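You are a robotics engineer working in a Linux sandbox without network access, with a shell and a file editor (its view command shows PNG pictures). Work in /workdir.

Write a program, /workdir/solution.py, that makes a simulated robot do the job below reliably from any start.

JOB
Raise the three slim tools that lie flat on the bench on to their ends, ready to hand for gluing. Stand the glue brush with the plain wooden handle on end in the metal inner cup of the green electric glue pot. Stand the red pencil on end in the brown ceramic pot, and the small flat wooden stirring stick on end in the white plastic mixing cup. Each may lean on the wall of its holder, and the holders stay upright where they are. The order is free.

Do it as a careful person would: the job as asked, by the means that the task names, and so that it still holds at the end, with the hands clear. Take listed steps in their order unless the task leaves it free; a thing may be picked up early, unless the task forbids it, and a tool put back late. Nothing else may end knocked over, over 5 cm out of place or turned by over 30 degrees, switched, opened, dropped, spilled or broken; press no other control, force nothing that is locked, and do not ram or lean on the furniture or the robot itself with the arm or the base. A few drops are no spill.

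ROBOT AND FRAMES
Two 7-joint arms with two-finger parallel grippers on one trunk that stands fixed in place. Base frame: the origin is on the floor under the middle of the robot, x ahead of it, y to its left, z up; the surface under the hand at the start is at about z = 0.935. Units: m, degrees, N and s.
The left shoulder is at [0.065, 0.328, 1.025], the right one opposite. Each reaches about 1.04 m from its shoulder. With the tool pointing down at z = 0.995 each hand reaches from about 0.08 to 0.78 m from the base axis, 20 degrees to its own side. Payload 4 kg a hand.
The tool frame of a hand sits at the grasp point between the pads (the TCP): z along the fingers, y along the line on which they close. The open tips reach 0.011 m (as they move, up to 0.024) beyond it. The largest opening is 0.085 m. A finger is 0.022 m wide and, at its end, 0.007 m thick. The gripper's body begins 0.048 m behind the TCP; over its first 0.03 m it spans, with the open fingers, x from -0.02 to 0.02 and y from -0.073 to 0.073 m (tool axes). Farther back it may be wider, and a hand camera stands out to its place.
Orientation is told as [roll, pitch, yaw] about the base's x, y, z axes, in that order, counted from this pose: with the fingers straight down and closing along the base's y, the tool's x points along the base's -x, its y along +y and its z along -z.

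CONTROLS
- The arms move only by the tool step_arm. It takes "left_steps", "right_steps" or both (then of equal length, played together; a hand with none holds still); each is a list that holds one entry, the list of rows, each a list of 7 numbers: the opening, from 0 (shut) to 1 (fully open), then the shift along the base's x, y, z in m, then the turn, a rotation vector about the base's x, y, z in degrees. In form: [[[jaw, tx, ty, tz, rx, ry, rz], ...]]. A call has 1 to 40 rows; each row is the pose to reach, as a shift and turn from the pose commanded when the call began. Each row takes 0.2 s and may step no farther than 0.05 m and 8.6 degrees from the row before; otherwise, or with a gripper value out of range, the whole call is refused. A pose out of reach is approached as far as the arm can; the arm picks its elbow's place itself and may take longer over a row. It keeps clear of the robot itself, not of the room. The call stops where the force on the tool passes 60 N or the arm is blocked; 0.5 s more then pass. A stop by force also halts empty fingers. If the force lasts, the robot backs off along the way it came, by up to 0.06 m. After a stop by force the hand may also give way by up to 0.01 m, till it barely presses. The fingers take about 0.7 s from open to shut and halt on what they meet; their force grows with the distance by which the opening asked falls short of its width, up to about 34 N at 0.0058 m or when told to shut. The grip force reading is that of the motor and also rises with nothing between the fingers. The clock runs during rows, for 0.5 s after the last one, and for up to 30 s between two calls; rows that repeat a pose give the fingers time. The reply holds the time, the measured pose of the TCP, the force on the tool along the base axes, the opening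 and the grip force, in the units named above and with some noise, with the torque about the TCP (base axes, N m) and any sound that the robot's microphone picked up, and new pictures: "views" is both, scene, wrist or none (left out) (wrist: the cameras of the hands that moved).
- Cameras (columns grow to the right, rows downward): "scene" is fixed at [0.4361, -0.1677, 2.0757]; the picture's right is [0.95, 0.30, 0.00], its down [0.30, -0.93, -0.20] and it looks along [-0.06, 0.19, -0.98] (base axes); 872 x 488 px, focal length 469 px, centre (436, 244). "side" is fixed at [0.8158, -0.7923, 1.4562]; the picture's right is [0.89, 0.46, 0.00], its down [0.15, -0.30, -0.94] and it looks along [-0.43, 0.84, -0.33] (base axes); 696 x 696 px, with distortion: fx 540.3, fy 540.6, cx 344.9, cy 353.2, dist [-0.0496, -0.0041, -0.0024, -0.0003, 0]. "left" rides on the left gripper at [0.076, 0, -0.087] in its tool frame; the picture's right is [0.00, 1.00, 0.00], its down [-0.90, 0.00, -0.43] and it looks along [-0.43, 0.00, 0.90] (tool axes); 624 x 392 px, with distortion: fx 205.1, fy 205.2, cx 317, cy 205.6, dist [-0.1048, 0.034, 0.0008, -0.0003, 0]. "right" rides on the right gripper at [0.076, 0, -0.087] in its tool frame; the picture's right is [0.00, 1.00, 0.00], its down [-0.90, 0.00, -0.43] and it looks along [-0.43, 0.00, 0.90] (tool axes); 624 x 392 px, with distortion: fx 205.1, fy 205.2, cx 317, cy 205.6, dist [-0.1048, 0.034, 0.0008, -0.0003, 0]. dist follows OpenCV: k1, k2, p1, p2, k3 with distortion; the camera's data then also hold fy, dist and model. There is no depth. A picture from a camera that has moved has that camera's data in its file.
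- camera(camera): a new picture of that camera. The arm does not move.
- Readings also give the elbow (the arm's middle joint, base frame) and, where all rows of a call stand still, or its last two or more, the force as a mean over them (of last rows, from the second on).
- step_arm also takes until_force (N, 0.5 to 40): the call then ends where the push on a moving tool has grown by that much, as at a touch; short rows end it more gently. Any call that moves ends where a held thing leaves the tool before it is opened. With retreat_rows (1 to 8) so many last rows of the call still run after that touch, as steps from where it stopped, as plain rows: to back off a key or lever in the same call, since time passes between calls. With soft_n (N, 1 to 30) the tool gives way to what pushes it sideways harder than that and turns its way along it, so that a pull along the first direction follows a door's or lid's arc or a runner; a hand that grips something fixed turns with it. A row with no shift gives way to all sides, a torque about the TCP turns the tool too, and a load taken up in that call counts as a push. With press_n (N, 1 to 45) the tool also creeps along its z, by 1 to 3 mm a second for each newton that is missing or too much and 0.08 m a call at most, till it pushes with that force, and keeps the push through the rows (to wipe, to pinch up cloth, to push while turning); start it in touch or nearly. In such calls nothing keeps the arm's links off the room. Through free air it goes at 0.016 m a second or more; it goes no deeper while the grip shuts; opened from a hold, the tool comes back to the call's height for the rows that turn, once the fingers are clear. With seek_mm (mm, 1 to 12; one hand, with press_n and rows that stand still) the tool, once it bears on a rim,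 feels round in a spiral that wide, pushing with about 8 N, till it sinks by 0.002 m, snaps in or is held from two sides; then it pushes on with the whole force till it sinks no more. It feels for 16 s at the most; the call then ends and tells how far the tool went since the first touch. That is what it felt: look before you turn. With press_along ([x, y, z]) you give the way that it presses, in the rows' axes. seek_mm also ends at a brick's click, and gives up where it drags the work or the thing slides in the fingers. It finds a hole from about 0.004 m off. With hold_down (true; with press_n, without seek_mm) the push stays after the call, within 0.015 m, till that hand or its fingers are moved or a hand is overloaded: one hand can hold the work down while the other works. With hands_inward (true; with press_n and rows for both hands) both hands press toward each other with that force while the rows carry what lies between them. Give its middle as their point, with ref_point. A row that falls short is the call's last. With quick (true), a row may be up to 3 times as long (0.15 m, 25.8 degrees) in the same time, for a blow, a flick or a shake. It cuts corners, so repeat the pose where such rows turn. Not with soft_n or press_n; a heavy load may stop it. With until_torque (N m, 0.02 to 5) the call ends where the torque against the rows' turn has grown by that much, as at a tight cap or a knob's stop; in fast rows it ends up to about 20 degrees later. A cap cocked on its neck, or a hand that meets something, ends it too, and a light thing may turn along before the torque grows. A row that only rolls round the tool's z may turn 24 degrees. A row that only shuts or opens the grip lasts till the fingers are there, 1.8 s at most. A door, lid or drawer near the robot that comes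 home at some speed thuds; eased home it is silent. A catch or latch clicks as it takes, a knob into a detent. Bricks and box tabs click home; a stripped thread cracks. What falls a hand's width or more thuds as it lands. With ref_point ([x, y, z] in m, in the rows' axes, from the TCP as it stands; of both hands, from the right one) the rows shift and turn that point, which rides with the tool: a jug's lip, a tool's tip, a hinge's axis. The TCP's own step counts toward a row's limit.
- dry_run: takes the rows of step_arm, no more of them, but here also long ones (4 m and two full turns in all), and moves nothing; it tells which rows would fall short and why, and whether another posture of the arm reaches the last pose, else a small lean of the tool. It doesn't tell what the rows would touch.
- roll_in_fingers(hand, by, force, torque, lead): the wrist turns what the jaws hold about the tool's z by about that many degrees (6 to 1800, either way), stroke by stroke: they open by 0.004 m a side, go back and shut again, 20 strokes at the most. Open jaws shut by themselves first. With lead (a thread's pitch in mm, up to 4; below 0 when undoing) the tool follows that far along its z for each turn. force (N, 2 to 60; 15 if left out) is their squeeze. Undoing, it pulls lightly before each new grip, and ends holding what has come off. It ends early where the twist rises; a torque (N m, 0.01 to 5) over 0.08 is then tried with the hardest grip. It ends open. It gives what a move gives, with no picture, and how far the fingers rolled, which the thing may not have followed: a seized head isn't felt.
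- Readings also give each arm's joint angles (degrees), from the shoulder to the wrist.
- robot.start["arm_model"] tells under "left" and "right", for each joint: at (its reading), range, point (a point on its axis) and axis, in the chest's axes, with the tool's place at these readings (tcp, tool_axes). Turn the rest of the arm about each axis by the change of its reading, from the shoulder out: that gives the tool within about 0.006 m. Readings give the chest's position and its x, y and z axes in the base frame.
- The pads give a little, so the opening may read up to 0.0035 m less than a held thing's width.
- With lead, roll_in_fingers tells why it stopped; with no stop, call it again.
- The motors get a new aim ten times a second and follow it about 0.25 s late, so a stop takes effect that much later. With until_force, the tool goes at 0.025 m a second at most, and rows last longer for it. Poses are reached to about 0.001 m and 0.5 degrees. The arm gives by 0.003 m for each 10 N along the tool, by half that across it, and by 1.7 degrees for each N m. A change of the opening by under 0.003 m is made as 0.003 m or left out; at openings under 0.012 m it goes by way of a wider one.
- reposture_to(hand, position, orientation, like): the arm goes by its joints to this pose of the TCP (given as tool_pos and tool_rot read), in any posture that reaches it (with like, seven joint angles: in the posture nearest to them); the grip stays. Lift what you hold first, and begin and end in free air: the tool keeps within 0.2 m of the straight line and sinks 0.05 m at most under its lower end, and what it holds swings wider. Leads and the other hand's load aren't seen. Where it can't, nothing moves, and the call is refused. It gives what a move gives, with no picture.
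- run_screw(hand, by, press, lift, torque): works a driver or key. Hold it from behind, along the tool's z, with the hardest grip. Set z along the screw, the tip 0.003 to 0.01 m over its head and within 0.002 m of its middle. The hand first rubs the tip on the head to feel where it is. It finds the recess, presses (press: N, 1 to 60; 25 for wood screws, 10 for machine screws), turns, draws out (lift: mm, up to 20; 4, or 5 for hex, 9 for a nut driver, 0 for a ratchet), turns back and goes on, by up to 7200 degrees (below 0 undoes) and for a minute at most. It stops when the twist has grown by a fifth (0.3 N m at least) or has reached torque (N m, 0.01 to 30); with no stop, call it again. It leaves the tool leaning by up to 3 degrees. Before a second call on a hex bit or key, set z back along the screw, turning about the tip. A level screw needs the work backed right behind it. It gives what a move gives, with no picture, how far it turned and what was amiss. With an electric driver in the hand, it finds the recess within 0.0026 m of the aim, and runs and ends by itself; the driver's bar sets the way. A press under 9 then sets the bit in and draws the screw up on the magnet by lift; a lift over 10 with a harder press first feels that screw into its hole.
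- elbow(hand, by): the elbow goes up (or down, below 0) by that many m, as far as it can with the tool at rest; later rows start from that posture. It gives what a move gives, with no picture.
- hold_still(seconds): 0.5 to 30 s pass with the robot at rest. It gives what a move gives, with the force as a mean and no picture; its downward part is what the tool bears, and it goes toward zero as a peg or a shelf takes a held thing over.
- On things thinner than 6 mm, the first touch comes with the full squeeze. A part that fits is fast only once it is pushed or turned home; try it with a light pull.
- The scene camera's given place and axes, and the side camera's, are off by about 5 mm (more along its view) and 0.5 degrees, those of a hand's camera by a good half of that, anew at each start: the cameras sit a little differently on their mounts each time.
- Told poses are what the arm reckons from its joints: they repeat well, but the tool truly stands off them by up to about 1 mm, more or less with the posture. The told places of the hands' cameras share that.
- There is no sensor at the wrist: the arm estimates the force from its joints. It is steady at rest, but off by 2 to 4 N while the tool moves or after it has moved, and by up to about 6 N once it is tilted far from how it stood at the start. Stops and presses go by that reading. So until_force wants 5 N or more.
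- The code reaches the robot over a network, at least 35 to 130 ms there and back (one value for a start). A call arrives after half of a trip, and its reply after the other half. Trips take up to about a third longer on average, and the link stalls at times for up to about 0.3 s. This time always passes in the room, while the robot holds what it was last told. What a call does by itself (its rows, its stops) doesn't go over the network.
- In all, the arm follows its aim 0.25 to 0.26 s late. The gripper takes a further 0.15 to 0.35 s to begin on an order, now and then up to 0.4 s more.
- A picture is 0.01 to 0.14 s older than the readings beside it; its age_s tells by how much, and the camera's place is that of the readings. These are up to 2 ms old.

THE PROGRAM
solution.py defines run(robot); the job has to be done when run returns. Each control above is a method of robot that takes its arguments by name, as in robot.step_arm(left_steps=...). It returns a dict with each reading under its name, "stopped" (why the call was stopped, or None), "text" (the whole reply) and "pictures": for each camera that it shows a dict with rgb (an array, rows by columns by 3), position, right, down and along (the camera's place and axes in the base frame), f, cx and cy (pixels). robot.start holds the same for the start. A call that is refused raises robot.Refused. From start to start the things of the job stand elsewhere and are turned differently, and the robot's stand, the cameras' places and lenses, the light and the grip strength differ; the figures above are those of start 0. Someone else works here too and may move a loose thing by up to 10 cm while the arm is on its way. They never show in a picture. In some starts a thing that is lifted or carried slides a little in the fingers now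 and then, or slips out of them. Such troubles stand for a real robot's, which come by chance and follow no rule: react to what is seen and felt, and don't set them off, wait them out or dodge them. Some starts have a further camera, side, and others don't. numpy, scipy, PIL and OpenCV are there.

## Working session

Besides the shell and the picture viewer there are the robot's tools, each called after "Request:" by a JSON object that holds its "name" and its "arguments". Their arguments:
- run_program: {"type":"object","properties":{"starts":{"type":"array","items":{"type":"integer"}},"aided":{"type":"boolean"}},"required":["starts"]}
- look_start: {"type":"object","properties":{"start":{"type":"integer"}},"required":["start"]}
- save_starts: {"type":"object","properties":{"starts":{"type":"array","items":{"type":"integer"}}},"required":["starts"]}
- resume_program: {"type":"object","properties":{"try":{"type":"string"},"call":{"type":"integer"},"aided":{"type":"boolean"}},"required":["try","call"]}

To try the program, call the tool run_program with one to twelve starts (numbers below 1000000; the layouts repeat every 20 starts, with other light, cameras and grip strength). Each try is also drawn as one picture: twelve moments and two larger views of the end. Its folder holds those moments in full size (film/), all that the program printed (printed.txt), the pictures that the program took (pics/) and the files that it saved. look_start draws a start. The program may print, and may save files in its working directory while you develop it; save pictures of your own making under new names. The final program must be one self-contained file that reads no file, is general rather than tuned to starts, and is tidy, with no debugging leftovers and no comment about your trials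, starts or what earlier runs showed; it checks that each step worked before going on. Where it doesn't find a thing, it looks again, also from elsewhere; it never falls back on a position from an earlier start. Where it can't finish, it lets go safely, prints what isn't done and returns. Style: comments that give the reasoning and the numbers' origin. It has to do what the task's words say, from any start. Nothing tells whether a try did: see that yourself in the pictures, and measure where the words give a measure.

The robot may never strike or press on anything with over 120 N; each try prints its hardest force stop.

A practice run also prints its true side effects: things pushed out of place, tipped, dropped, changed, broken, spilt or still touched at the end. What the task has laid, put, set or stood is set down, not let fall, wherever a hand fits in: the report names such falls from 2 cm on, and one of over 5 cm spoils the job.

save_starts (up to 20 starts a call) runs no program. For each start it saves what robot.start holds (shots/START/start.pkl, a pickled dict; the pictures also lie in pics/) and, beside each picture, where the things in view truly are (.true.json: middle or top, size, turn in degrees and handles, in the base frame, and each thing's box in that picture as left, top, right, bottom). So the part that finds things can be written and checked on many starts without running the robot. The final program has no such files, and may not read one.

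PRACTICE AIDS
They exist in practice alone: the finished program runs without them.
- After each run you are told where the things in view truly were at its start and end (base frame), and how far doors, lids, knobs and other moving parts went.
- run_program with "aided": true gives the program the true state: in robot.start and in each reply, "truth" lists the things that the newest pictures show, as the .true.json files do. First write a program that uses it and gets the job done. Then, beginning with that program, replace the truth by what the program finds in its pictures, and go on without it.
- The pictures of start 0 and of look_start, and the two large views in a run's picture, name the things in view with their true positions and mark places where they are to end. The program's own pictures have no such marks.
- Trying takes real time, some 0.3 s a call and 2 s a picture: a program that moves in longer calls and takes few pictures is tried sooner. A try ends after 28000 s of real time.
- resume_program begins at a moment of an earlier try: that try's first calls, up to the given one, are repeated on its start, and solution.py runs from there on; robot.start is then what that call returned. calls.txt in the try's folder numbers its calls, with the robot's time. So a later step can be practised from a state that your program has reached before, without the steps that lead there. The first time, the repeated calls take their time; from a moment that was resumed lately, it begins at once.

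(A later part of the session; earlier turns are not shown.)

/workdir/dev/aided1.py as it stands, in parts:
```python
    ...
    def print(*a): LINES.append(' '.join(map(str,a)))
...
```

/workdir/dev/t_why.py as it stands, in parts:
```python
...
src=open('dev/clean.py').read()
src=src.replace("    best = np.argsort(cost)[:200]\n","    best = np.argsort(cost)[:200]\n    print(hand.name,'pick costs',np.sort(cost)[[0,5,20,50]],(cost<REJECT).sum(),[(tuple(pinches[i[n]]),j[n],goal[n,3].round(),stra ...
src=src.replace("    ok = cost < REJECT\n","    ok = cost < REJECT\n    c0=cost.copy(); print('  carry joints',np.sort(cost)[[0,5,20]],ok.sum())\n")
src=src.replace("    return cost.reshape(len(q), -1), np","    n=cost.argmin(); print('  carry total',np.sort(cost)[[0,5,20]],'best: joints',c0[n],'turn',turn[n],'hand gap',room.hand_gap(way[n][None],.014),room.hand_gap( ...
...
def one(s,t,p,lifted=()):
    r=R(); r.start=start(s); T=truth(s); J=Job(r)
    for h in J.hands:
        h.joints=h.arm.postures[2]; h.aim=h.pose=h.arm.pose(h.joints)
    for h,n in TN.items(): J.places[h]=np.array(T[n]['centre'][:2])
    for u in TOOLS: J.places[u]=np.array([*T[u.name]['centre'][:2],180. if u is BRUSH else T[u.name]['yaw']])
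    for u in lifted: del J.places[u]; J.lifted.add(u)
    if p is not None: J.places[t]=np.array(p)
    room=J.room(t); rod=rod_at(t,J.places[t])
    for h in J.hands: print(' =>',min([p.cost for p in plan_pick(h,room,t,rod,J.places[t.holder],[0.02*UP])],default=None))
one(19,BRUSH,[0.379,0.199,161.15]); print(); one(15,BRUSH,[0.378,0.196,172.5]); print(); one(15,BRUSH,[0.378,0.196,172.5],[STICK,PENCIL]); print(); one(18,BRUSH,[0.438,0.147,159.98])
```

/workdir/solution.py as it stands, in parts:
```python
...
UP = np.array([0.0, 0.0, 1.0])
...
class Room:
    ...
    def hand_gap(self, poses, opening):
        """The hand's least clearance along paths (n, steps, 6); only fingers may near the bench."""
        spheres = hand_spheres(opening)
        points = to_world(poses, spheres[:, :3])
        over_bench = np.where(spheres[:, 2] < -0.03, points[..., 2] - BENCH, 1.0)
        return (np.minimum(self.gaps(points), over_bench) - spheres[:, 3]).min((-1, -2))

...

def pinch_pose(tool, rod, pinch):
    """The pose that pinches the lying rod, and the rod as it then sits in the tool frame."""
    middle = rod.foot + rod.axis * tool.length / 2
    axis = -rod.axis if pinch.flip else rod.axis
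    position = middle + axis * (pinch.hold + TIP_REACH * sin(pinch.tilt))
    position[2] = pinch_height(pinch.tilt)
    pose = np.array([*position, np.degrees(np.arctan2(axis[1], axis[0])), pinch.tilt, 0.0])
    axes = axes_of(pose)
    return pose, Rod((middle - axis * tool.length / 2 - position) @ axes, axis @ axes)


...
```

Request:
{"name": "run_program", "arguments": {"starts": [100,101,102,103,104,105,106,107,108,109]}}

```text
start 100: the program ran to its end; ended at 186 s after 93 calls; force stops 0; side effects: none; picture: runs/020_start100/film.png
truly, at the start (base frame, m): glue brush middle [0.35, 0.233, 0.943], turned -90.0 degrees; glue pot liner middle [0.775, 0.15, 1.056], turned -90.0 degrees; stirring stick middle [0.369, 0.15, 0.938], turned -177.0 degrees; mixing cup middle [0.439, 0.02, 0.978], turned -39.0 degrees; pencil middle [0.393, -0.207, 0.939], turned 33.0 degrees; brush jar middle [0.423, -0.325, 0.977], turned 175.0 degrees; kitchen scale tare button middle [0.584, 0.425, 0.954], slid to -0.0 (shut 0.0, open 0.002); white keytop middle [0.65, -0.335, 0.956], turned -90.0 degrees; white keytop middle [0.65, -0.37, 0.956], turned -90.0 degrees; white keytop middle [0.65, -0.3, 0.956], turned -90.0 degrees; white keytop middle [0.65, -0.405, 0.956], turned -90.0 degrees; white keytop middle [0.65, -0.44, 0.956], turned -90.0 degrees; white keytop middle [0.65, -0.475, 0.956], turned -90.0 degrees; keytop rack middle [0.647, -0.44, 0.95], turned -90.0 degrees; white keytop middle [0.65, -0.51, 0.956], turned -90.0 degrees; white keytop middle [0.65, -0.545, 0.956], turned -90.0 degrees
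truly, at the end (base frame, m): glue brush middle [0.736, 0.137, 1.089], turned 108.0 degrees; glue pot liner middle [0.775, 0.15, 1.056], turned -90.0 degrees; stirring stick middle [0.432, 0.051, 1.019], turned 103.0 degrees; mixing cup middle [0.439, 0.02, 0.978], turned -39.0 degrees; pencil middle [0.413, -0.305, 1.024], turned -59.0 degrees; brush jar middle [0.423, -0.325, 0.977], turned 175.0 degrees; kitchen scale tare button middle [0.584, 0.425, 0.954], slid to -0.0 (shut 0.0, open 0.002); polishing rag middle [0.412, 0.745, 0.938], its own corners [[0.301, 0.832, 0.938], [0.328, 0.635, 0.941], [0.523, 0.661, 0.939], [0.499, 0.855, 0.938]], 100% lying open; white keytop middle [0.65, -0.475, 0.956], turned -90.0 degrees; white keytop middle [0.65, -0.44, 0.956], turned -90.0 degrees; white keytop middle [0.65, -0.51, 0.956], turned -90.0 degrees; white keytop middle [0.65, -0.405, 0.956], turned -90.0 degrees; white keytop middle [0.65, -0.545, 0.956], turned -90.0 degrees; white keytop middle [0.65, -0.37, 0.956], turned -90.0 degrees; white keytop middle [0.65, -0.58, 0.956], turned -90.0 degrees; white keytop middle [0.65, -0.335, 0.956], turned -90.0 degrees
truly, parts that move: kitchen scale tare button slides from 0 (shut) to 2 (open) mm: -0 at the start, -0 to -0 on the way, -0 at the end; glue pot switch turns from -14 (shut) to 14 (open) degrees: -14 at the start, -14 to -14 on the way, -14 at the end; ink pad lid turns from 0 (shut) to 165 (open) degrees: -0 at the start, -0 to -0 on the way, -0 at the end; dial turns from 0 (shut) to 355 (open) degrees: 0 at the start, 0 to 0 on the way, 0 at the end; jacket thermometer needle turns from 0 (shut) to 270 (open) degrees: 0 at the start, 0 to 0 on the way, 0 at the end

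start 101: the program ran to its end; ended at 316 s after 162 calls; force stops 0; side effects: none; picture: runs/020_start101/film.png
truly, at the start (base frame, m): glue brush middle [0.3, 0.233, 0.943], turned -90.0 degrees; glue pot liner middle [0.725, 0.15, 1.056], turned -90.0 degrees; stirring stick middle [0.339, -0.058, 0.938], turned -154.0 degrees; mixing cup middle [0.266, 0.103, 0.978], turned 83.0 degrees; pencil middle [0.262, -0.362, 0.939], turned 68.0 degrees; brush jar middle [0.28, -0.206, 0.977], turned -3.0 degrees; kitchen scale tare button middle [0.534, 0.425, 0.954], slid to -0.0 (shut 0.0, open 0.002); white keytop middle [0.6, -0.335, 0.956], turned -90.0 degrees; white keytop middle [0.6, -0.37, 0.956], turned -90.0 degrees; white keytop middle [0.6, -0.3, 0.956], turned -90.0 degrees; white keytop middle [0.6, -0.405, 0.956], turned -90.0 degrees; white keytop middle [0.6, -0.44, 0.956], turned -90.0 degrees; white keytop middle [0.6, -0.475, 0.956], turned -90.0 degrees; keytop rack middle [0.597, -0.44, 0.95], turned -90.0 degrees; white keytop middle [0.6, -0.51, 0.956], turned -90.0 degrees; white keytop middle [0.6, -0.545, 0.956], turned -90.0 degrees
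truly, at the end (base frame, m): glue brush middle [0.339, 0.164, 0.943], turned -87.0 degrees; glue pot liner middle [0.725, 0.15, 1.056], turned -90.0 degrees; stirring stick middle [0.283, 0.077, 1.019], turned -55.0 degrees; mixing cup middle [0.266, 0.103, 0.978], turned 83.0 degrees; pencil middle [0.28, -0.228, 1.024], turned -93.0 degrees; brush jar middle [0.28, -0.206, 0.977], turned -3.0 degrees; kitchen scale tare button middle [0.534, 0.425, 0.954], slid to -0.0 (shut 0.0, open 0.002); white keytop middle [0.6, -0.475, 0.956], turned -90.0 degrees; white keytop middle [0.6, -0.44, 0.956], turned -90.0 degrees; white keytop middle [0.6, -0.51, 0.956], turned -90.0 degrees; white keytop middle [0.6, -0.405, 0.956], turned -90.0 degrees; white keytop middle [0.6, -0.545, 0.956], turned -90.0 degrees; white keytop middle [0.6, -0.37, 0.956], turned -90.0 degrees; polishing rag middle [0.362, 0.745, 0.938], its own corners [[0.251, 0.832, 0.938], [0.278, 0.635, 0.941], [0.473, 0.661, 0.939], [0.449, 0.855, 0.938]], 100% lying open; white keytop middle [0.6, -0.58, 0.956], turned -90.0 degrees; white keytop middle [0.6, -0.335, 0.956], turned -90.0 degrees
truly, parts that move: kitchen scale tare button slides from 0 (shut) to 2 (open) mm: -0 at the start, -0 to -0 on the way, -0 at the end; dial turns from 0 (shut) to 355 (open) degrees: 0 at the start, 0 to 0 on the way, 0 at the end; glue pot switch turns from -14 (shut) to 14 (open) degrees: -14 at the start, -14 to -14 on the way, -14 at the end; jacket thermometer needle turns from 0 (shut) to 270 (open) degrees: 0 at the start, 0 to 0 on the way, 0 at the end
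Setback with the glue brush: no hand can reach it.
Setback with the glue brush: no hand can reach it.
Setback with the glue brush: no hand can reach it.
Setback with the stirring stick: the right hand didn't arrive (stopped in row 8 (right hand): the held thing left the tool; the commanded pose is now the measured one).
Setback with the glue brush: no hand can reach it.
Setback with the glue brush: no hand can reach it.
Setback with the glue brush: no hand can reach it.
Setback with the glue brush: no hand can reach it.
Setback with the glue brush: no hand can reach it.
Setback with the glue brush: no hand can reach it.
Not done: the glue brush isn't seen standing in the glue pot.

start 102: the program ran to its end; ended at 200 s after 94 calls; force stops 0; side effects: none; picture: runs/020_start102/film.png
truly, at the start (base frame, m): glue brush middle [0.25, 0.283, 0.943], turned -90.0 degrees; glue pot liner middle [0.675, 0.2, 1.056], turned -90.0 degrees; stirring stick middle [0.224, 0.119, 0.938], turned 107.0 degrees; mixing cup middle [0.353, 0.192, 0.978], turned 165.0 degrees; pencil middle [0.278, -0.037, 0.939], turned -1.0 degrees; brush jar middle [0.353, 0.04, 0.977], turned -96.0 degrees; white keytop middle [0.55, -0.355, 0.956], turned -90.0 degrees; white keytop middle [0.55, -0.32, 0.956], turned -90.0 degrees; white keytop middle [0.55, -0.285, 0.956], turned -90.0 degrees; white keytop middle [0.55, -0.39, 0.956], turned -90.0 degrees; white keytop middle [0.55, -0.25, 0.956], turned -90.0 degrees; white keytop middle [0.55, -0.425, 0.956], turned -90.0 degrees; kitchen scale tare button middle [0.484, 0.475, 0.954], slid to -0.0 (shut 0.0, open 0.002); keytop rack middle [0.547, -0.39, 0.95], turned -90.0 degrees; white keytop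 middle [0.55, -0.46, 0.956], turned -90.0 degrees; white keytop middle [0.55, -0.495, 0.956], turned -90.0 degrees
truly, at the end (base frame, m): glue brush middle [0.642, 0.175, 1.089], turned 140.0 degrees; glue pot liner middle [0.675, 0.2, 1.056], turned -90.0 degrees; stirring stick middle [0.342, 0.223, 1.019], turned -73.0 degrees; mixing cup middle [0.353, 0.193, 0.978], turned 167.0 degrees; pencil middle [0.355, 0.018, 1.024], turned 100.0 degrees; brush jar middle [0.353, 0.04, 0.977], turned -96.0 degrees; kitchen scale tare button middle [0.484, 0.475, 0.954], slid to -0.0 (shut 0.0, open 0.002); white keytop middle [0.55, -0.46, 0.956], turned -90.0 degrees; white keytop middle [0.55, -0.425, 0.956], turned -90.0 degrees; white keytop middle [0.55, -0.495, 0.956], turned -90.0 degrees; white keytop middle [0.55, -0.39, 0.956], turned -90.0 degrees; white keytop middle [0.55, -0.53, 0.956], turned -90.0 degrees; white keytop middle [0.55, -0.355, 0.956], turned -90.0 degrees; white keytop middle [0.55, -0.32, 0.956], turned -90.0 degrees; keytop rack middle [0.547, -0.39, 0.95], turned -90.0 degrees; white keytop middle [0.55, -0.285, 0.956], turned -90.0 degrees
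truly, parts that move: kitchen scale tare button slides from 0 (shut) to 2 (open) mm: -0 at the start, -0 to -0 on the way, -0 at the end; dial turns from 0 (shut) to 355 (open) degrees: 0 at the start, 0 to 0 on the way, 0 at the end; glue pot switch turns from -14 (shut) to 14 (open) degrees: -14 at the start, -14 to -14 on the way, -14 at the end; ink pad lid turns from 0 (shut) to 165 (open) degrees: -0 at the start, -0 to -0 on the way, -0 at the end; liner thermometer needle turns from 0 (shut) to 270 (open) degrees: 0 at the start, 0 to 0 on the way, 0 at the end; jacket thermometer needle turns from 0 (shut) to 270 (open) degrees: 0 at the start, 0 to 0 on the way, 0 at the end

start 103: the program ran to its end; ended at 198 s after 102 calls; force stops 0; side effects: none; picture: runs/020_start103/film.png
truly, at the start (base frame, m): glue brush middle [0.3, 0.233, 0.943], turned -90.0 degrees; glue pot liner middle [0.725, 0.15, 1.056], turned -90.0 degrees; stirring stick middle [0.286, 0.04, 0.938], turned -104.0 degrees; mixing cup middle [0.402, 0.127, 0.978], turned 82.0 degrees; pencil middle [0.412, -0.244, 0.939], turned 9.0 degrees; brush jar middle [0.336, -0.133, 0.977], turned -101.0 degrees; kitchen scale tare button middle [0.534, 0.425, 0.954], slid to -0.0 (shut 0.0, open 0.002); white keytop middle [0.6, -0.335, 0.956], turned -90.0 degrees; white keytop middle [0.6, -0.37, 0.956], turned -90.0 degrees; white keytop middle [0.6, -0.3, 0.956], turned -90.0 degrees; white keytop middle [0.6, -0.405, 0.956], turned -90.0 degrees; white keytop middle [0.6, -0.44, 0.956], turned -90.0 degrees; white keytop middle [0.6, -0.475, 0.956], turned -90.0 degrees; keytop rack middle [0.597, -0.44, 0.95], turned -90.0 degrees; white keytop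 middle [0.6, -0.51, 0.956], turned -90.0 degrees; white keytop middle [0.6, -0.545, 0.956], turned -90.0 degrees
truly, at the end (base frame, m): glue brush middle [0.685, 0.139, 1.089], turned -166.0 degrees; glue pot liner middle [0.725, 0.15, 1.056], turned -90.0 degrees; stirring stick middle [0.377, 0.108, 1.019], turned -140.0 degrees; mixing cup middle [0.402, 0.127, 0.978], turned 81.0 degrees; pencil middle [0.336, -0.155, 1.024], turned 87.0 degrees; brush jar middle [0.336, -0.133, 0.977], turned -101.0 degrees; kitchen scale tare button middle [0.534, 0.425, 0.954], slid to -0.0 (shut 0.0, open 0.002); white keytop middle [0.6, -0.475, 0.956], turned -90.0 degrees; white keytop middle [0.6, -0.44, 0.956], turned -90.0 degrees; white keytop middle [0.6, -0.51, 0.956], turned -90.0 degrees; white keytop middle [0.6, -0.405, 0.956], turned -90.0 degrees; white keytop middle [0.6, -0.545, 0.956], turned -90.0 degrees; white keytop middle [0.6, -0.37, 0.956], turned -90.0 degrees; polishing rag middle [0.362, 0.745, 0.938], its own corners [[0.251, 0.832, 0.938], [0.278, 0.635, 0.941], [0.473, 0.661, 0.939], [0.449, 0.855, 0.938]], 100% lying open; white keytop middle [0.6, -0.58, 0.956], turned -90.0 degrees; white keytop middle [0.6, -0.335, 0.956], turned -90.0 degrees
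truly, parts that move: kitchen scale tare button slides from 0 (shut) to 2 (open) mm: -0 at the start, -0 to -0 on the way, -0 at the end; glue pot switch turns from -14 (shut) to 14 (open) degrees: -14 at the start, -14 to -14 on the way, -14 at the end; ink pad lid turns from 0 (shut) to 165 (open) degrees: -0 at the start, -0 to -0 on the way, -0 at the end; dial turns from 0 (shut) to 355 (open) degrees: 0 at the start, 0 to 0 on the way, 0 at the end; liner thermometer needle turns from 0 (shut) to 270 (open) degrees: 0 at the start, 0 to 0 on the way, 0 at the end; jacket thermometer needle turns from 0 (shut) to 270 (open) degrees: 0 at the start, 0 to 0 on the way, 0 at the end

start 104: the program ran to its end; ended at 218 s after 94 calls; force stops 0; side effects: none; picture: runs/020_start104/film.png
truly, at the start (base frame, m): glue brush middle [0.35, 0.183, 0.943], turned -90.0 degrees; glue pot liner middle [0.775, 0.1, 1.056], turned -90.0 degrees; stirring stick middle [0.321, 0.075, 0.938], turned -68.0 degrees; mixing cup middle [0.466, -0.03, 0.978], turned -27.0 degrees; pencil middle [0.351, -0.245, 0.939], turned -134.0 degrees; brush jar middle [0.436, -0.134, 0.977], turned -87.0 degrees; kitchen scale tare button middle [0.584, 0.375, 0.954], slid to -0.0 (shut 0.0, open 0.002); white keytop middle [0.65, -0.35, 0.956], turned -90.0 degrees; white keytop middle [0.65, -0.385, 0.956], turned -90.0 degrees; white keytop middle [0.65, -0.42, 0.956], turned -90.0 degrees; white keytop middle [0.65, -0.455, 0.956], turned -90.0 degrees; white keytop middle [0.65, -0.49, 0.956], turned -90.0 degrees; white keytop middle [0.65, -0.525, 0.956], turned -90.0 degrees; kitchen scale middle [0.67, 0.43, 0.944], turned -90.0 degrees; keytop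 rack middle [0.647, -0.49, 0.95], turned -90.0 degrees; key lead middle [0.682, -0.262, 0.944], turned -90.0 degrees
truly, at the end (base frame, m): glue brush middle [0.752, 0.105, 1.065], turned 64.0 degrees; glue pot liner middle [0.775, 0.1, 1.056], turned -90.0 degrees; stirring stick middle [0.462, 0.002, 1.019], turned -88.0 degrees; mixing cup middle [0.465, -0.03, 0.978], turned -26.0 degrees; pencil middle [0.434, -0.156, 1.025], turned -97.0 degrees; brush jar middle [0.436, -0.134, 0.977], turned -86.0 degrees; polishing rag middle [0.412, 0.695, 0.938], its own corners [[0.301, 0.782, 0.938], [0.328, 0.585, 0.941], [0.523, 0.611, 0.939], [0.499, 0.805, 0.938]], 100% lying open; kitchen scale tare button middle [0.584, 0.375, 0.954], slid to -0.0 (shut 0.0, open 0.002); white keytop middle [0.65, -0.455, 0.956], turned -90.0 degrees; white keytop middle [0.65, -0.49, 0.956], turned -90.0 degrees; white keytop middle [0.65, -0.42, 0.956], turned -90.0 degrees; white keytop middle [0.65, -0.525, 0.956], turned -90.0 degrees; white keytop middle [0.65, -0.385, 0.956], turned -90.0 degrees; white keytop middle [0.65, -0.56, 0.956], turned -90.0 degrees; white keytop middle [0.65, -0.35, 0.956], turned -90.0 degrees; sanding block middle [0.6, 0.63, 0.95], turned -10.0 degrees
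truly, parts that move: kitchen scale tare button slides from 0 (shut) to 2 (open) mm: -0 at the start, -0 to -0 on the way, -0 at the end; jacket thermometer needle turns from 0 (shut) to 270 (open) degrees: 0 at the start, 0 to 0 on the way, 0 at the end; glue pot switch turns from -14 (shut) to 14 (open) degrees: -14 at the start, -14 to -14 on the way, -14 at the end; dial turns from 0 (shut) to 355 (open) degrees: 0 at the start, 0 to 0 on the way, 0 at the end

start 105: the program ran to its end; ended at 220 s after 107 calls; force stops 0; side effects: none; picture: runs/020_start105/film.png
truly, at the start (base frame, m): glue brush middle [0.35, 0.233, 0.943], turned -90.0 degrees; glue pot liner middle [0.775, 0.15, 1.056], turned -90.0 degrees; stirring stick middle [0.344, -0.119, 0.938], turned 90.0 degrees; mixing cup middle [0.438, 0.138, 0.978], turned -134.0 degrees; pencil middle [0.413, -0.12, 0.939], turned -105.0 degrees; brush jar middle [0.442, -0.259, 0.977], turned -148.0 degrees; kitchen scale tare button middle [0.584, 0.425, 0.954], slid to -0.0 (shut 0.0, open 0.002); white keytop middle [0.65, -0.335, 0.956], turned -90.0 degrees; white keytop middle [0.65, -0.37, 0.956], turned -90.0 degrees; white keytop middle [0.65, -0.3, 0.956], turned -90.0 degrees; white keytop middle [0.65, -0.405, 0.956], turned -90.0 degrees; white keytop middle [0.65, -0.44, 0.956], turned -90.0 degrees; white keytop middle [0.65, -0.475, 0.956], turned -90.0 degrees; keytop rack middle [0.647, -0.44, 0.95], turned -90.0 degrees; white keytop middle [0.65, -0.51, 0.956], turned -90.0 degrees; white keytop middle [0.65, -0.545, 0.956], turned -90.0 degrees
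truly, at the end (base frame, m): glue brush middle [0.735, 0.139, 1.089], turned 118.0 degrees; glue pot liner middle [0.775, 0.15, 1.056], turned -90.0 degrees; stirring stick middle [0.427, 0.108, 1.019], turned 70.0 degrees; mixing cup middle [0.437, 0.138, 0.978], turned -133.0 degrees; pencil middle [0.436, -0.28, 1.025], turned -96.0 degrees; brush jar middle [0.442, -0.259, 0.977], turned -148.0 degrees; kitchen scale tare button middle [0.584, 0.425, 0.954], slid to -0.0 (shut 0.0, open 0.002); polishing rag middle [0.412, 0.745, 0.938], its own corners [[0.301, 0.832, 0.938], [0.328, 0.635, 0.941], [0.523, 0.661, 0.939], [0.499, 0.855, 0.938]], 100% lying open; white keytop middle [0.65, -0.475, 0.956], turned -90.0 degrees; white keytop middle [0.65, -0.44, 0.956], turned -90.0 degrees; white keytop middle [0.65, -0.51, 0.956], turned -90.0 degrees; white keytop middle [0.65, -0.405, 0.956], turned -90.0 degrees; white keytop middle [0.65, -0.545, 0.956], turned -90.0 degrees; white keytop middle [0.65, -0.37, 0.956], turned -90.0 degrees; white keytop middle [0.65, -0.58, 0.956], turned -90.0 degrees; white keytop middle [0.65, -0.335, 0.956], turned -90.0 degrees
truly, parts that move: kitchen scale tare button slides from 0 (shut) to 2 (open) mm: -0 at the start, -0 to -0 on the way, -0 at the end; glue pot switch turns from -14 (shut) to 14 (open) degrees: -14 at the start, -14 to -14 on the way, -14 at the end; dial turns from 0 (shut) to 355 (open) degrees: 0 at the start, 0 to 0 on the way, 0 at the end; ink pad lid turns from 0 (shut) to 165 (open) degrees: -0 at the start, -0 to -0 on the way, -0 at the end; liner thermometer needle turns from 0 (shut) to 270 (open) degrees: 0 at the start, 0 to 0 on the way, 0 at the end; jacket thermometer needle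 turns from 0 (shut) to 270 (open) degrees: 0 at the start, 0 to 0 on the way, 0 at the end

start 106: the program ran to its end; ended at 214 s after 109 calls; force stops 0; side effects: none; picture: runs/020_start106/film.png
truly, at the start (base frame, m): glue brush middle [0.35, 0.183, 0.943], turned -90.0 degrees; glue pot liner middle [0.775, 0.1, 1.056], turned -90.0 degrees; stirring stick middle [0.347, 0.067, 0.938], turned 80.0 degrees; mixing cup middle [0.466, 0.09, 0.978], turned 71.0 degrees; pencil middle [0.419, -0.364, 0.939], turned -20.0 degrees; brush jar middle [0.322, -0.28, 0.977], turned -92.0 degrees; kitchen scale tare button middle [0.584, 0.375, 0.954], slid to -0.0 (shut 0.0, open 0.002); white keytop middle [0.65, -0.35, 0.956], turned -90.0 degrees; white keytop middle [0.65, -0.385, 0.956], turned -90.0 degrees; white keytop middle [0.65, -0.42, 0.956], turned -90.0 degrees; white keytop middle [0.65, -0.455, 0.956], turned -90.0 degrees; white keytop middle [0.65, -0.49, 0.956], turned -90.0 degrees; white keytop middle [0.65, -0.525, 0.956], turned -90.0 degrees; kitchen scale middle [0.67, 0.43, 0.944], turned -90.0 degrees; keytop rack middle [0.647, -0.49, 0.95], turned -90.0 degrees; key lead middle [0.682, -0.262, 0.944], turned -90.0 degrees
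truly, at the end (base frame, m): glue brush middle [0.741, 0.126, 1.087], turned 53.0 degrees; glue pot liner middle [0.775, 0.1, 1.056], turned -90.0 degrees; stirring stick middle [0.436, 0.08, 1.019], turned 18.0 degrees; mixing cup middle [0.466, 0.09, 0.978], turned 71.0 degrees; pencil middle [0.318, -0.302, 1.024], turned 81.0 degrees; brush jar middle [0.322, -0.28, 0.977], turned -92.0 degrees; polishing rag middle [0.412, 0.695, 0.938], its own corners [[0.301, 0.782, 0.938], [0.328, 0.585, 0.941], [0.523, 0.611, 0.939], [0.499, 0.805, 0.938]], 100% lying open; kitchen scale tare button middle [0.584, 0.375, 0.954], slid to -0.0 (shut 0.0, open 0.002); white keytop middle [0.65, -0.455, 0.956], turned -90.0 degrees; white keytop middle [0.65, -0.49, 0.956], turned -90.0 degrees; white keytop middle [0.65, -0.42, 0.956], turned -90.0 degrees; white keytop middle [0.65, -0.525, 0.956], turned -90.0 degrees; white keytop middle [0.65, -0.385, 0.956], turned -90.0 degrees; white keytop middle [0.65, -0.56, 0.956], turned -90.0 degrees; white keytop middle [0.65, -0.35, 0.956], turned -90.0 degrees; sanding block middle [0.6, 0.63, 0.95], turned -10.0 degrees
truly, parts that move: kitchen scale tare button slides from 0 (shut) to 2 (open) mm: -0 at the start, -0 to -0 on the way, -0 at the end; dial turns from 0 (shut) to 355 (open) degrees: 0 at the start, 0 to 0 on the way, 0 at the end; glue pot switch turns from -14 (shut) to 14 (open) degrees: -14 at the start, -14 to -14 on the way, -14 at the end; liner thermometer needle turns from 0 (shut) to 270 (open) degrees: 0 at the start, 0 to 0 on the way, 0 at the end; jacket thermometer needle turns from 0 (shut) to 270 (open) degrees: 0 at the start, 0 to 0 on the way, 0 at the end
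Setback with the stirring stick: the right hand didn't arrive (stopped in row 7 (right hand): the held thing left the tool; the commanded pose is now the measured one).

start 107: the program ran to its end; ended at 248 s after 124 calls; force stops 0; side effects: none; picture: runs/020_start107/film.png
truly, at the start (base frame, m): glue brush middle [0.3, 0.183, 0.943], turned -90.0 degrees; glue pot liner middle [0.725, 0.1, 1.056], turned -90.0 degrees; stirring stick middle [0.346, -0.022, 0.938], turned -10.0 degrees; mixing cup middle [0.374, 0.088, 0.978], turned -9.0 degrees; pencil middle [0.365, -0.295, 0.939], turned -76.0 degrees; brush jar middle [0.406, -0.157, 0.977], turned 89.0 degrees; kitchen scale tare button middle [0.534, 0.375, 0.954], slid to -0.0 (shut 0.0, open 0.002); white keytop middle [0.6, -0.35, 0.956], turned -90.0 degrees; white keytop middle [0.6, -0.385, 0.956], turned -90.0 degrees; white keytop middle [0.6, -0.42, 0.956], turned -90.0 degrees; white keytop middle [0.6, -0.455, 0.956], turned -90.0 degrees; white keytop middle [0.6, -0.49, 0.956], turned -90.0 degrees; kitchen scale middle [0.62, 0.43, 0.944], turned -90.0 degrees; key lead middle [0.632, -0.262, 0.944], turned -90.0 degrees; white keytop middle [0.6, -0.525, 0.956], turned -90.0 degrees; keytop rack middle [0.597, -0.49, 0.95], turned -90.0 degrees
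truly, at the end (base frame, m): glue brush middle [0.684, 0.102, 1.089], turned 97.0 degrees; glue pot liner middle [0.725, 0.1, 1.056], turned -90.0 degrees; stirring stick middle [0.387, 0.056, 1.019], turned 109.0 degrees; mixing cup middle [0.375, 0.085, 0.978], turned -7.0 degrees; pencil middle [0.405, -0.18, 1.023], turned 86.0 degrees; brush jar middle [0.406, -0.157, 0.977], turned 89.0 degrees; kitchen scale tare button middle [0.534, 0.375, 0.954], slid to -0.0 (shut 0.0, open 0.002); polishing rag middle [0.362, 0.695, 0.938], its own corners [[0.251, 0.782, 0.938], [0.278, 0.585, 0.941], [0.473, 0.611, 0.939], [0.449, 0.805, 0.938]], 100% lying open; white keytop middle [0.6, -0.455, 0.956], turned -90.0 degrees; white keytop middle [0.6, -0.49, 0.956], turned -90.0 degrees; white keytop middle [0.6, -0.42, 0.956], turned -90.0 degrees; white keytop middle [0.6, -0.525, 0.956], turned -90.0 degrees; white keytop middle [0.6, -0.385, 0.956], turned -90.0 degrees; white keytop middle [0.6, -0.56, 0.956], turned -90.0 degrees; white keytop middle [0.6, -0.35, 0.956], turned -90.0 degrees; sanding block middle [0.55, 0.63, 0.95], turned -10.0 degrees
truly, parts that move: kitchen scale tare button slides from 0 (shut) to 2 (open) mm: -0 at the start, -0 to -0 on the way, -0 at the end; dial turns from 0 (shut) to 355 (open) degrees: 0 at the start, 0 to 0 on the way, 0 at the end; glue pot switch turns from -14 (shut) to 14 (open) degrees: -14 at the start, -14 to -14 on the way, -14 at the end; jacket thermometer needle turns from 0 (shut) to 270 (open) degrees: 0 at the start, 0 to 0 on the way, 0 at the end
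Setback with the glue brush: the left hand didn't arrive (stopped in row 8 (left hand): the held thing left the tool; the commanded pose is now the measured one).

start 108: the program ran to its end; ended at 307 s after 158 calls; force stops 0; side effects: none; picture: runs/020_start108/film.png
truly, at the start (base frame, m): glue brush middle [0.25, 0.233, 0.943], turned -90.0 degrees; glue pot liner middle [0.675, 0.15, 1.056], turned -90.0 degrees; stirring stick middle [0.261, -0.032, 0.938], turned -35.0 degrees; mixing cup middle [0.368, 0.302, 0.978], turned 172.0 degrees; pencil middle [0.329, -0.383, 0.939], turned 7.0 degrees; brush jar middle [0.268, -0.295, 0.977], turned 95.0 degrees; kitchen scale tare button middle [0.484, 0.425, 0.954], slid to -0.0 (shut 0.0, open 0.002); white keytop middle [0.55, -0.335, 0.956], turned -90.0 degrees; white keytop middle [0.55, -0.37, 0.956], turned -90.0 degrees; white keytop middle [0.55, -0.3, 0.956], turned -90.0 degrees; white keytop middle [0.55, -0.405, 0.956], turned -90.0 degrees; white keytop middle [0.55, -0.44, 0.956], turned -90.0 degrees; white keytop middle [0.55, -0.475, 0.956], turned -90.0 degrees; keytop rack middle [0.547, -0.44, 0.95], turned -90.0 degrees; white keytop middle [0.55, -0.51, 0.956], turned -90.0 degrees; kitchen scale middle [0.57, 0.48, 0.944], turned -90.0 degrees
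truly, at the end (base frame, m): glue brush middle [0.636, 0.137, 1.088], turned 109.0 degrees; glue pot liner middle [0.675, 0.15, 1.056], turned -90.0 degrees; stirring stick middle [0.362, 0.322, 1.006], turned -72.0 degrees; mixing cup middle [0.368, 0.302, 0.978], turned 171.0 degrees; pencil middle [0.266, -0.317, 1.025], turned -96.0 degrees; brush jar middle [0.268, -0.295, 0.977], turned 95.0 degrees; kitchen scale tare button middle [0.484, 0.425, 0.954], slid to -0.0 (shut 0.0, open 0.002); white keytop middle [0.55, -0.475, 0.956], turned -90.0 degrees; white keytop middle [0.55, -0.44, 0.956], turned -90.0 degrees; white keytop middle [0.55, -0.51, 0.956], turned -90.0 degrees; white keytop middle [0.55, -0.405, 0.956], turned -90.0 degrees; white keytop middle [0.55, -0.545, 0.956], turned -90.0 degrees; white keytop middle [0.55, -0.37, 0.956], turned -90.0 degrees; white keytop middle [0.55, -0.58, 0.956], turned -90.0 degrees; white keytop middle [0.55, -0.335, 0.956], turned -90.0 degrees; keytop rack middle [0.547, -0.44, 0.95], turned -90.0 degrees
truly, parts that move: kitchen scale tare button slides from 0 (shut) to 2 (open) mm: -0 at the start, -0 to -0 on the way, -0 at the end; glue pot switch turns from -14 (shut) to 14 (open) degrees: -14 at the start, -14 to -14 on the way, -14 at the end; dial turns from 0 (shut) to 355 (open) degrees: 0 at the start, 0 to 0 on the way, 0 at the end; liner thermometer needle turns from 0 (shut) to 270 (open) degrees: 0 at the start, 0 to 0 on the way, 0 at the end; jacket thermometer needle turns from 0 (shut) to 270 (open) degrees: 0 at the start, 0 to 0 on the way, 0 at the end
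Setback with the stirring stick: the left hand didn't arrive (stopped in row 3 (left hand): the held thing left the tool; the commanded pose is now the measured one).
Setback with the stirring stick: the left hand didn't arrive (stopped in row 7 (left hand): the held thing left the tool; the commanded pose is now the measured one).
Setback with the stirring stick: the right hand didn't arrive (stopped in row 6 (right hand): the held thing left the tool; the commanded pose is now the measured one).
Setback with the stirring stick: the left hand didn't arrive (stopped in row 6 (left hand): the held thing left the tool; the commanded pose is now the measured one).

start 109: the program ran to its end; ended at 230 s after 112 calls; force stops 0; side effects: none; picture: runs/020_start109/film.png
truly, at the start (base frame, m): glue brush middle [0.35, 0.183, 0.943], turned -90.0 degrees; glue pot liner middle [0.775, 0.1, 1.056], turned -90.0 degrees; stirring stick middle [0.391, 0.224, 0.938], turned 172.0 degrees; mixing cup middle [0.456, 0.093, 0.978], turned -65.0 degrees; pencil middle [0.489, -0.308, 0.939], turned 82.0 degrees; brush jar middle [0.453, -0.097, 0.977], turned -60.0 degrees; kitchen scale tare button middle [0.584, 0.375, 0.954], slid to -0.0 (shut 0.0, open 0.002); white keytop middle [0.65, -0.35, 0.956], turned -90.0 degrees; white keytop middle [0.65, -0.385, 0.956], turned -90.0 degrees; white keytop middle [0.65, -0.42, 0.956], turned -90.0 degrees; white keytop middle [0.65, -0.455, 0.956], turned -90.0 degrees; white keytop middle [0.65, -0.49, 0.956], turned -90.0 degrees; white keytop middle [0.65, -0.525, 0.956], turned -90.0 degrees; kitchen scale middle [0.67, 0.43, 0.944], turned -90.0 degrees; keytop rack middle [0.647, -0.49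, 0.95], turned -90.0 degrees; key lead middle [0.682, -0.262, 0.944], turned -90.0 degrees
truly, at the end (base frame, m): glue brush middle [0.743, 0.127, 1.088], turned 49.0 degrees; glue pot liner middle [0.775, 0.1, 1.056], turned -90.0 degrees; stirring stick middle [0.454, 0.124, 1.019], turned 92.0 degrees; mixing cup middle [0.456, 0.093, 0.978], turned -65.0 degrees; pencil middle [0.455, -0.115, 1.014], turned 96.0 degrees; brush jar middle [0.453, -0.097, 0.977], turned -60.0 degrees; kitchen scale tare button middle [0.584, 0.375, 0.954], slid to -0.0 (shut 0.0, open 0.002); white keytop middle [0.65, -0.455, 0.956], turned -90.0 degrees; white keytop middle [0.65, -0.49, 0.956], turned -90.0 degrees; white keytop middle [0.65, -0.42, 0.956], turned -90.0 degrees; white keytop middle [0.65, -0.525, 0.956], turned -90.0 degrees; white keytop middle [0.65, -0.385, 0.956], turned -90.0 degrees; white keytop middle [0.65, -0.56, 0.956], turned -90.0 degrees; white keytop middle [0.65, -0.35, 0.956], turned -90.0 degrees; sanding block middle [0.6, 0.63, 0.95], turned -10.0 degrees; white keytop middle [0.65, -0.595, 0.956], turned -90.0 degrees
truly, parts that move: kitchen scale tare button slides from 0 (shut) to 2 (open) mm: -0 at the start, -0 to -0 on the way, -0 at the end; glue pot switch turns from -14 (shut) to 14 (open) degrees: -14 at the start, -14 to -14 on the way, -14 at the end; dial turns from 0 (shut) to 355 (open) degrees: 0 at the start, 0 to 0 on the way, 0 at the end; liner thermometer needle turns from 0 (shut) to 270 (open) degrees: 0 at the start, 0 to 0 on the way, 0 at the end; jacket thermometer needle turns from 0 (shut) to 270 (open) degrees: 0 at the start, 0 to 0 on the way, 0 at the end
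```

```bash
cd /workdir; mkdir -p good; cp solution.py good/solution_020.py; cat > /tmp/why.py <<'E'
exec(open('/workdir/dev/t_why.py').read().split("one(19,")[0].replace("[0.02*UP]","DETOURS").replace("np.sort(cost)[[0,5,20,50]]","np.sort(cost)[[0,5,20]]").replace("room=J.room(t); rod","room=J.room(t); G.update(room=room); rod"),G:={})
G['G']=G
np=G['np']
G['one'](1,G['BRUSH'],[0.339,0.164,183.])
room=G['room']; B=G['BRUSH']; rod=G['rod_at'](B,np.array([0.339,0.164,183.]))
for flip in (False,True):
  for tilt in (-30,-15,0,15,30,45):
    print(flip,tilt,[round(float(room.hand_gap(G['between']([G['raised'](p,.1),p],[6])[None],.032)[0])*1000) for h in (-.06,-.04,-.02,0,.02,.04,.055,.07,.085) for p in [G['pinch_pose'](B,rod,G['Pinch'](flip,tilt,h))[0]]])
E
python3 /tmp/why.py | cut -c1-220
```

```text
left pick costs [138.728 216.876 285.283] 0 [((False, 0, 0.04), 0, 183.0, 2.0), ((False, 0, 0.04), 2, -177.0, 2.0), ((False, 0, 0.04), 10, -177.0, 2.0), ((False, 0, 0.04), 11, 183.0, 2.0)]
 => None
right pick costs [149.753 225.044 289.171] 0 [((False, 0, 0.04), 0, -177.0, 14.0), ((False, 0, 0.04), 11, -177.0, 11.0), ((False, 0, 0.04), 3, -177.0, 14.0), ((False, 0, 0.04), 10, 183.0, 15.0)]
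 => None
False -30 [-20, -20, -20, -3, 16, 6, -4, -17, -28]
False -15 [13, 14, 20, 33, 18, -1, -15, -29, -40]
False 0 [42, 39, 27, 18, 2, -17, -31, -34, -34]
False 15 [26, 14, 6, -1, -14, -33, -34, -34, -26]
False 30 [2, -7, -11, -18, -29, -38, -38, -25, -15]
False 45 [-9, -14, -22, -30, -40, -38, -28, -19, -7]
True -30 [-34, -43, -29, -24, -9, -7, -8, -5, -5]
True -15 [-40, -33, -17, -2, -4, -5, -1, 6, 15]
True 0 [-34, -17, 2, 15, 16, 21, 28, 36, 43]
True 15 [-19, -1, 18, 36, 42, 40, 32, 28, 26]
True 30 [-9, 6, 21, 37, 22, 11, 7, 7, 7]
True 45 [-3, 8, 23, 7, -10, -18, -18, -18, -18]
```

View /workdir/runs/020_start101/film.png

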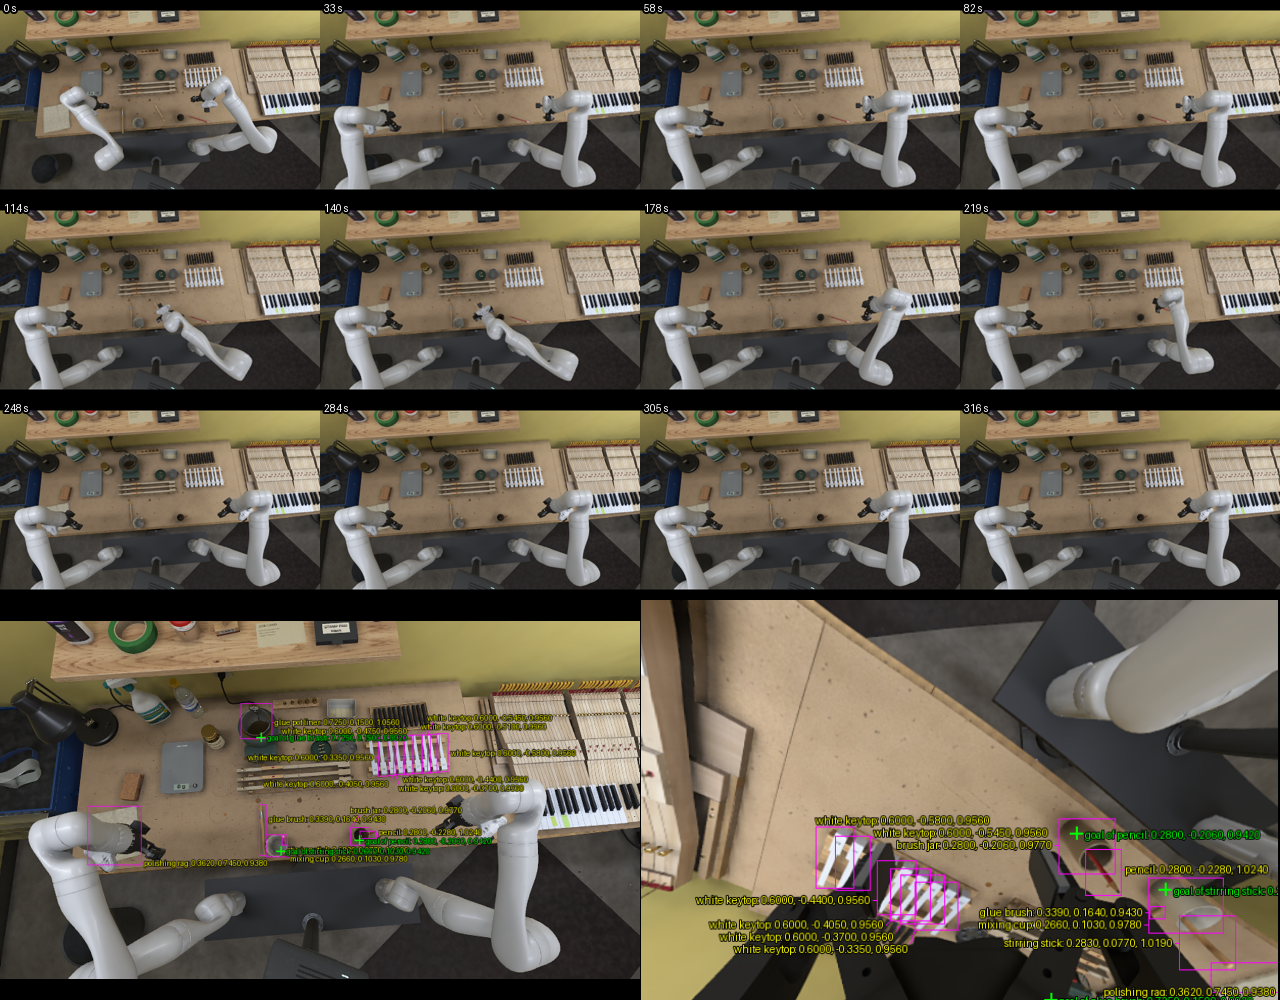

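```bash
cd /workdir; ls; wc -l dev/p*.py solution.py; cmp solution.py good/solution_020.py && echo same
```

```text
__pycache__
dev
dev_bak_008
dev_bak_012
dev_bak_015
dev_bak_016
dev_bak_019
good
pics
runs
shots
solution.py
start0
truth.py
    97 dev/p1_head.py
   247 dev/p2_see.py
   375 dev/p3_plan.py
   172 dev/p4_move.py
   382 dev/p5_job.py
  1273 solution.py
  2546 total
same
```

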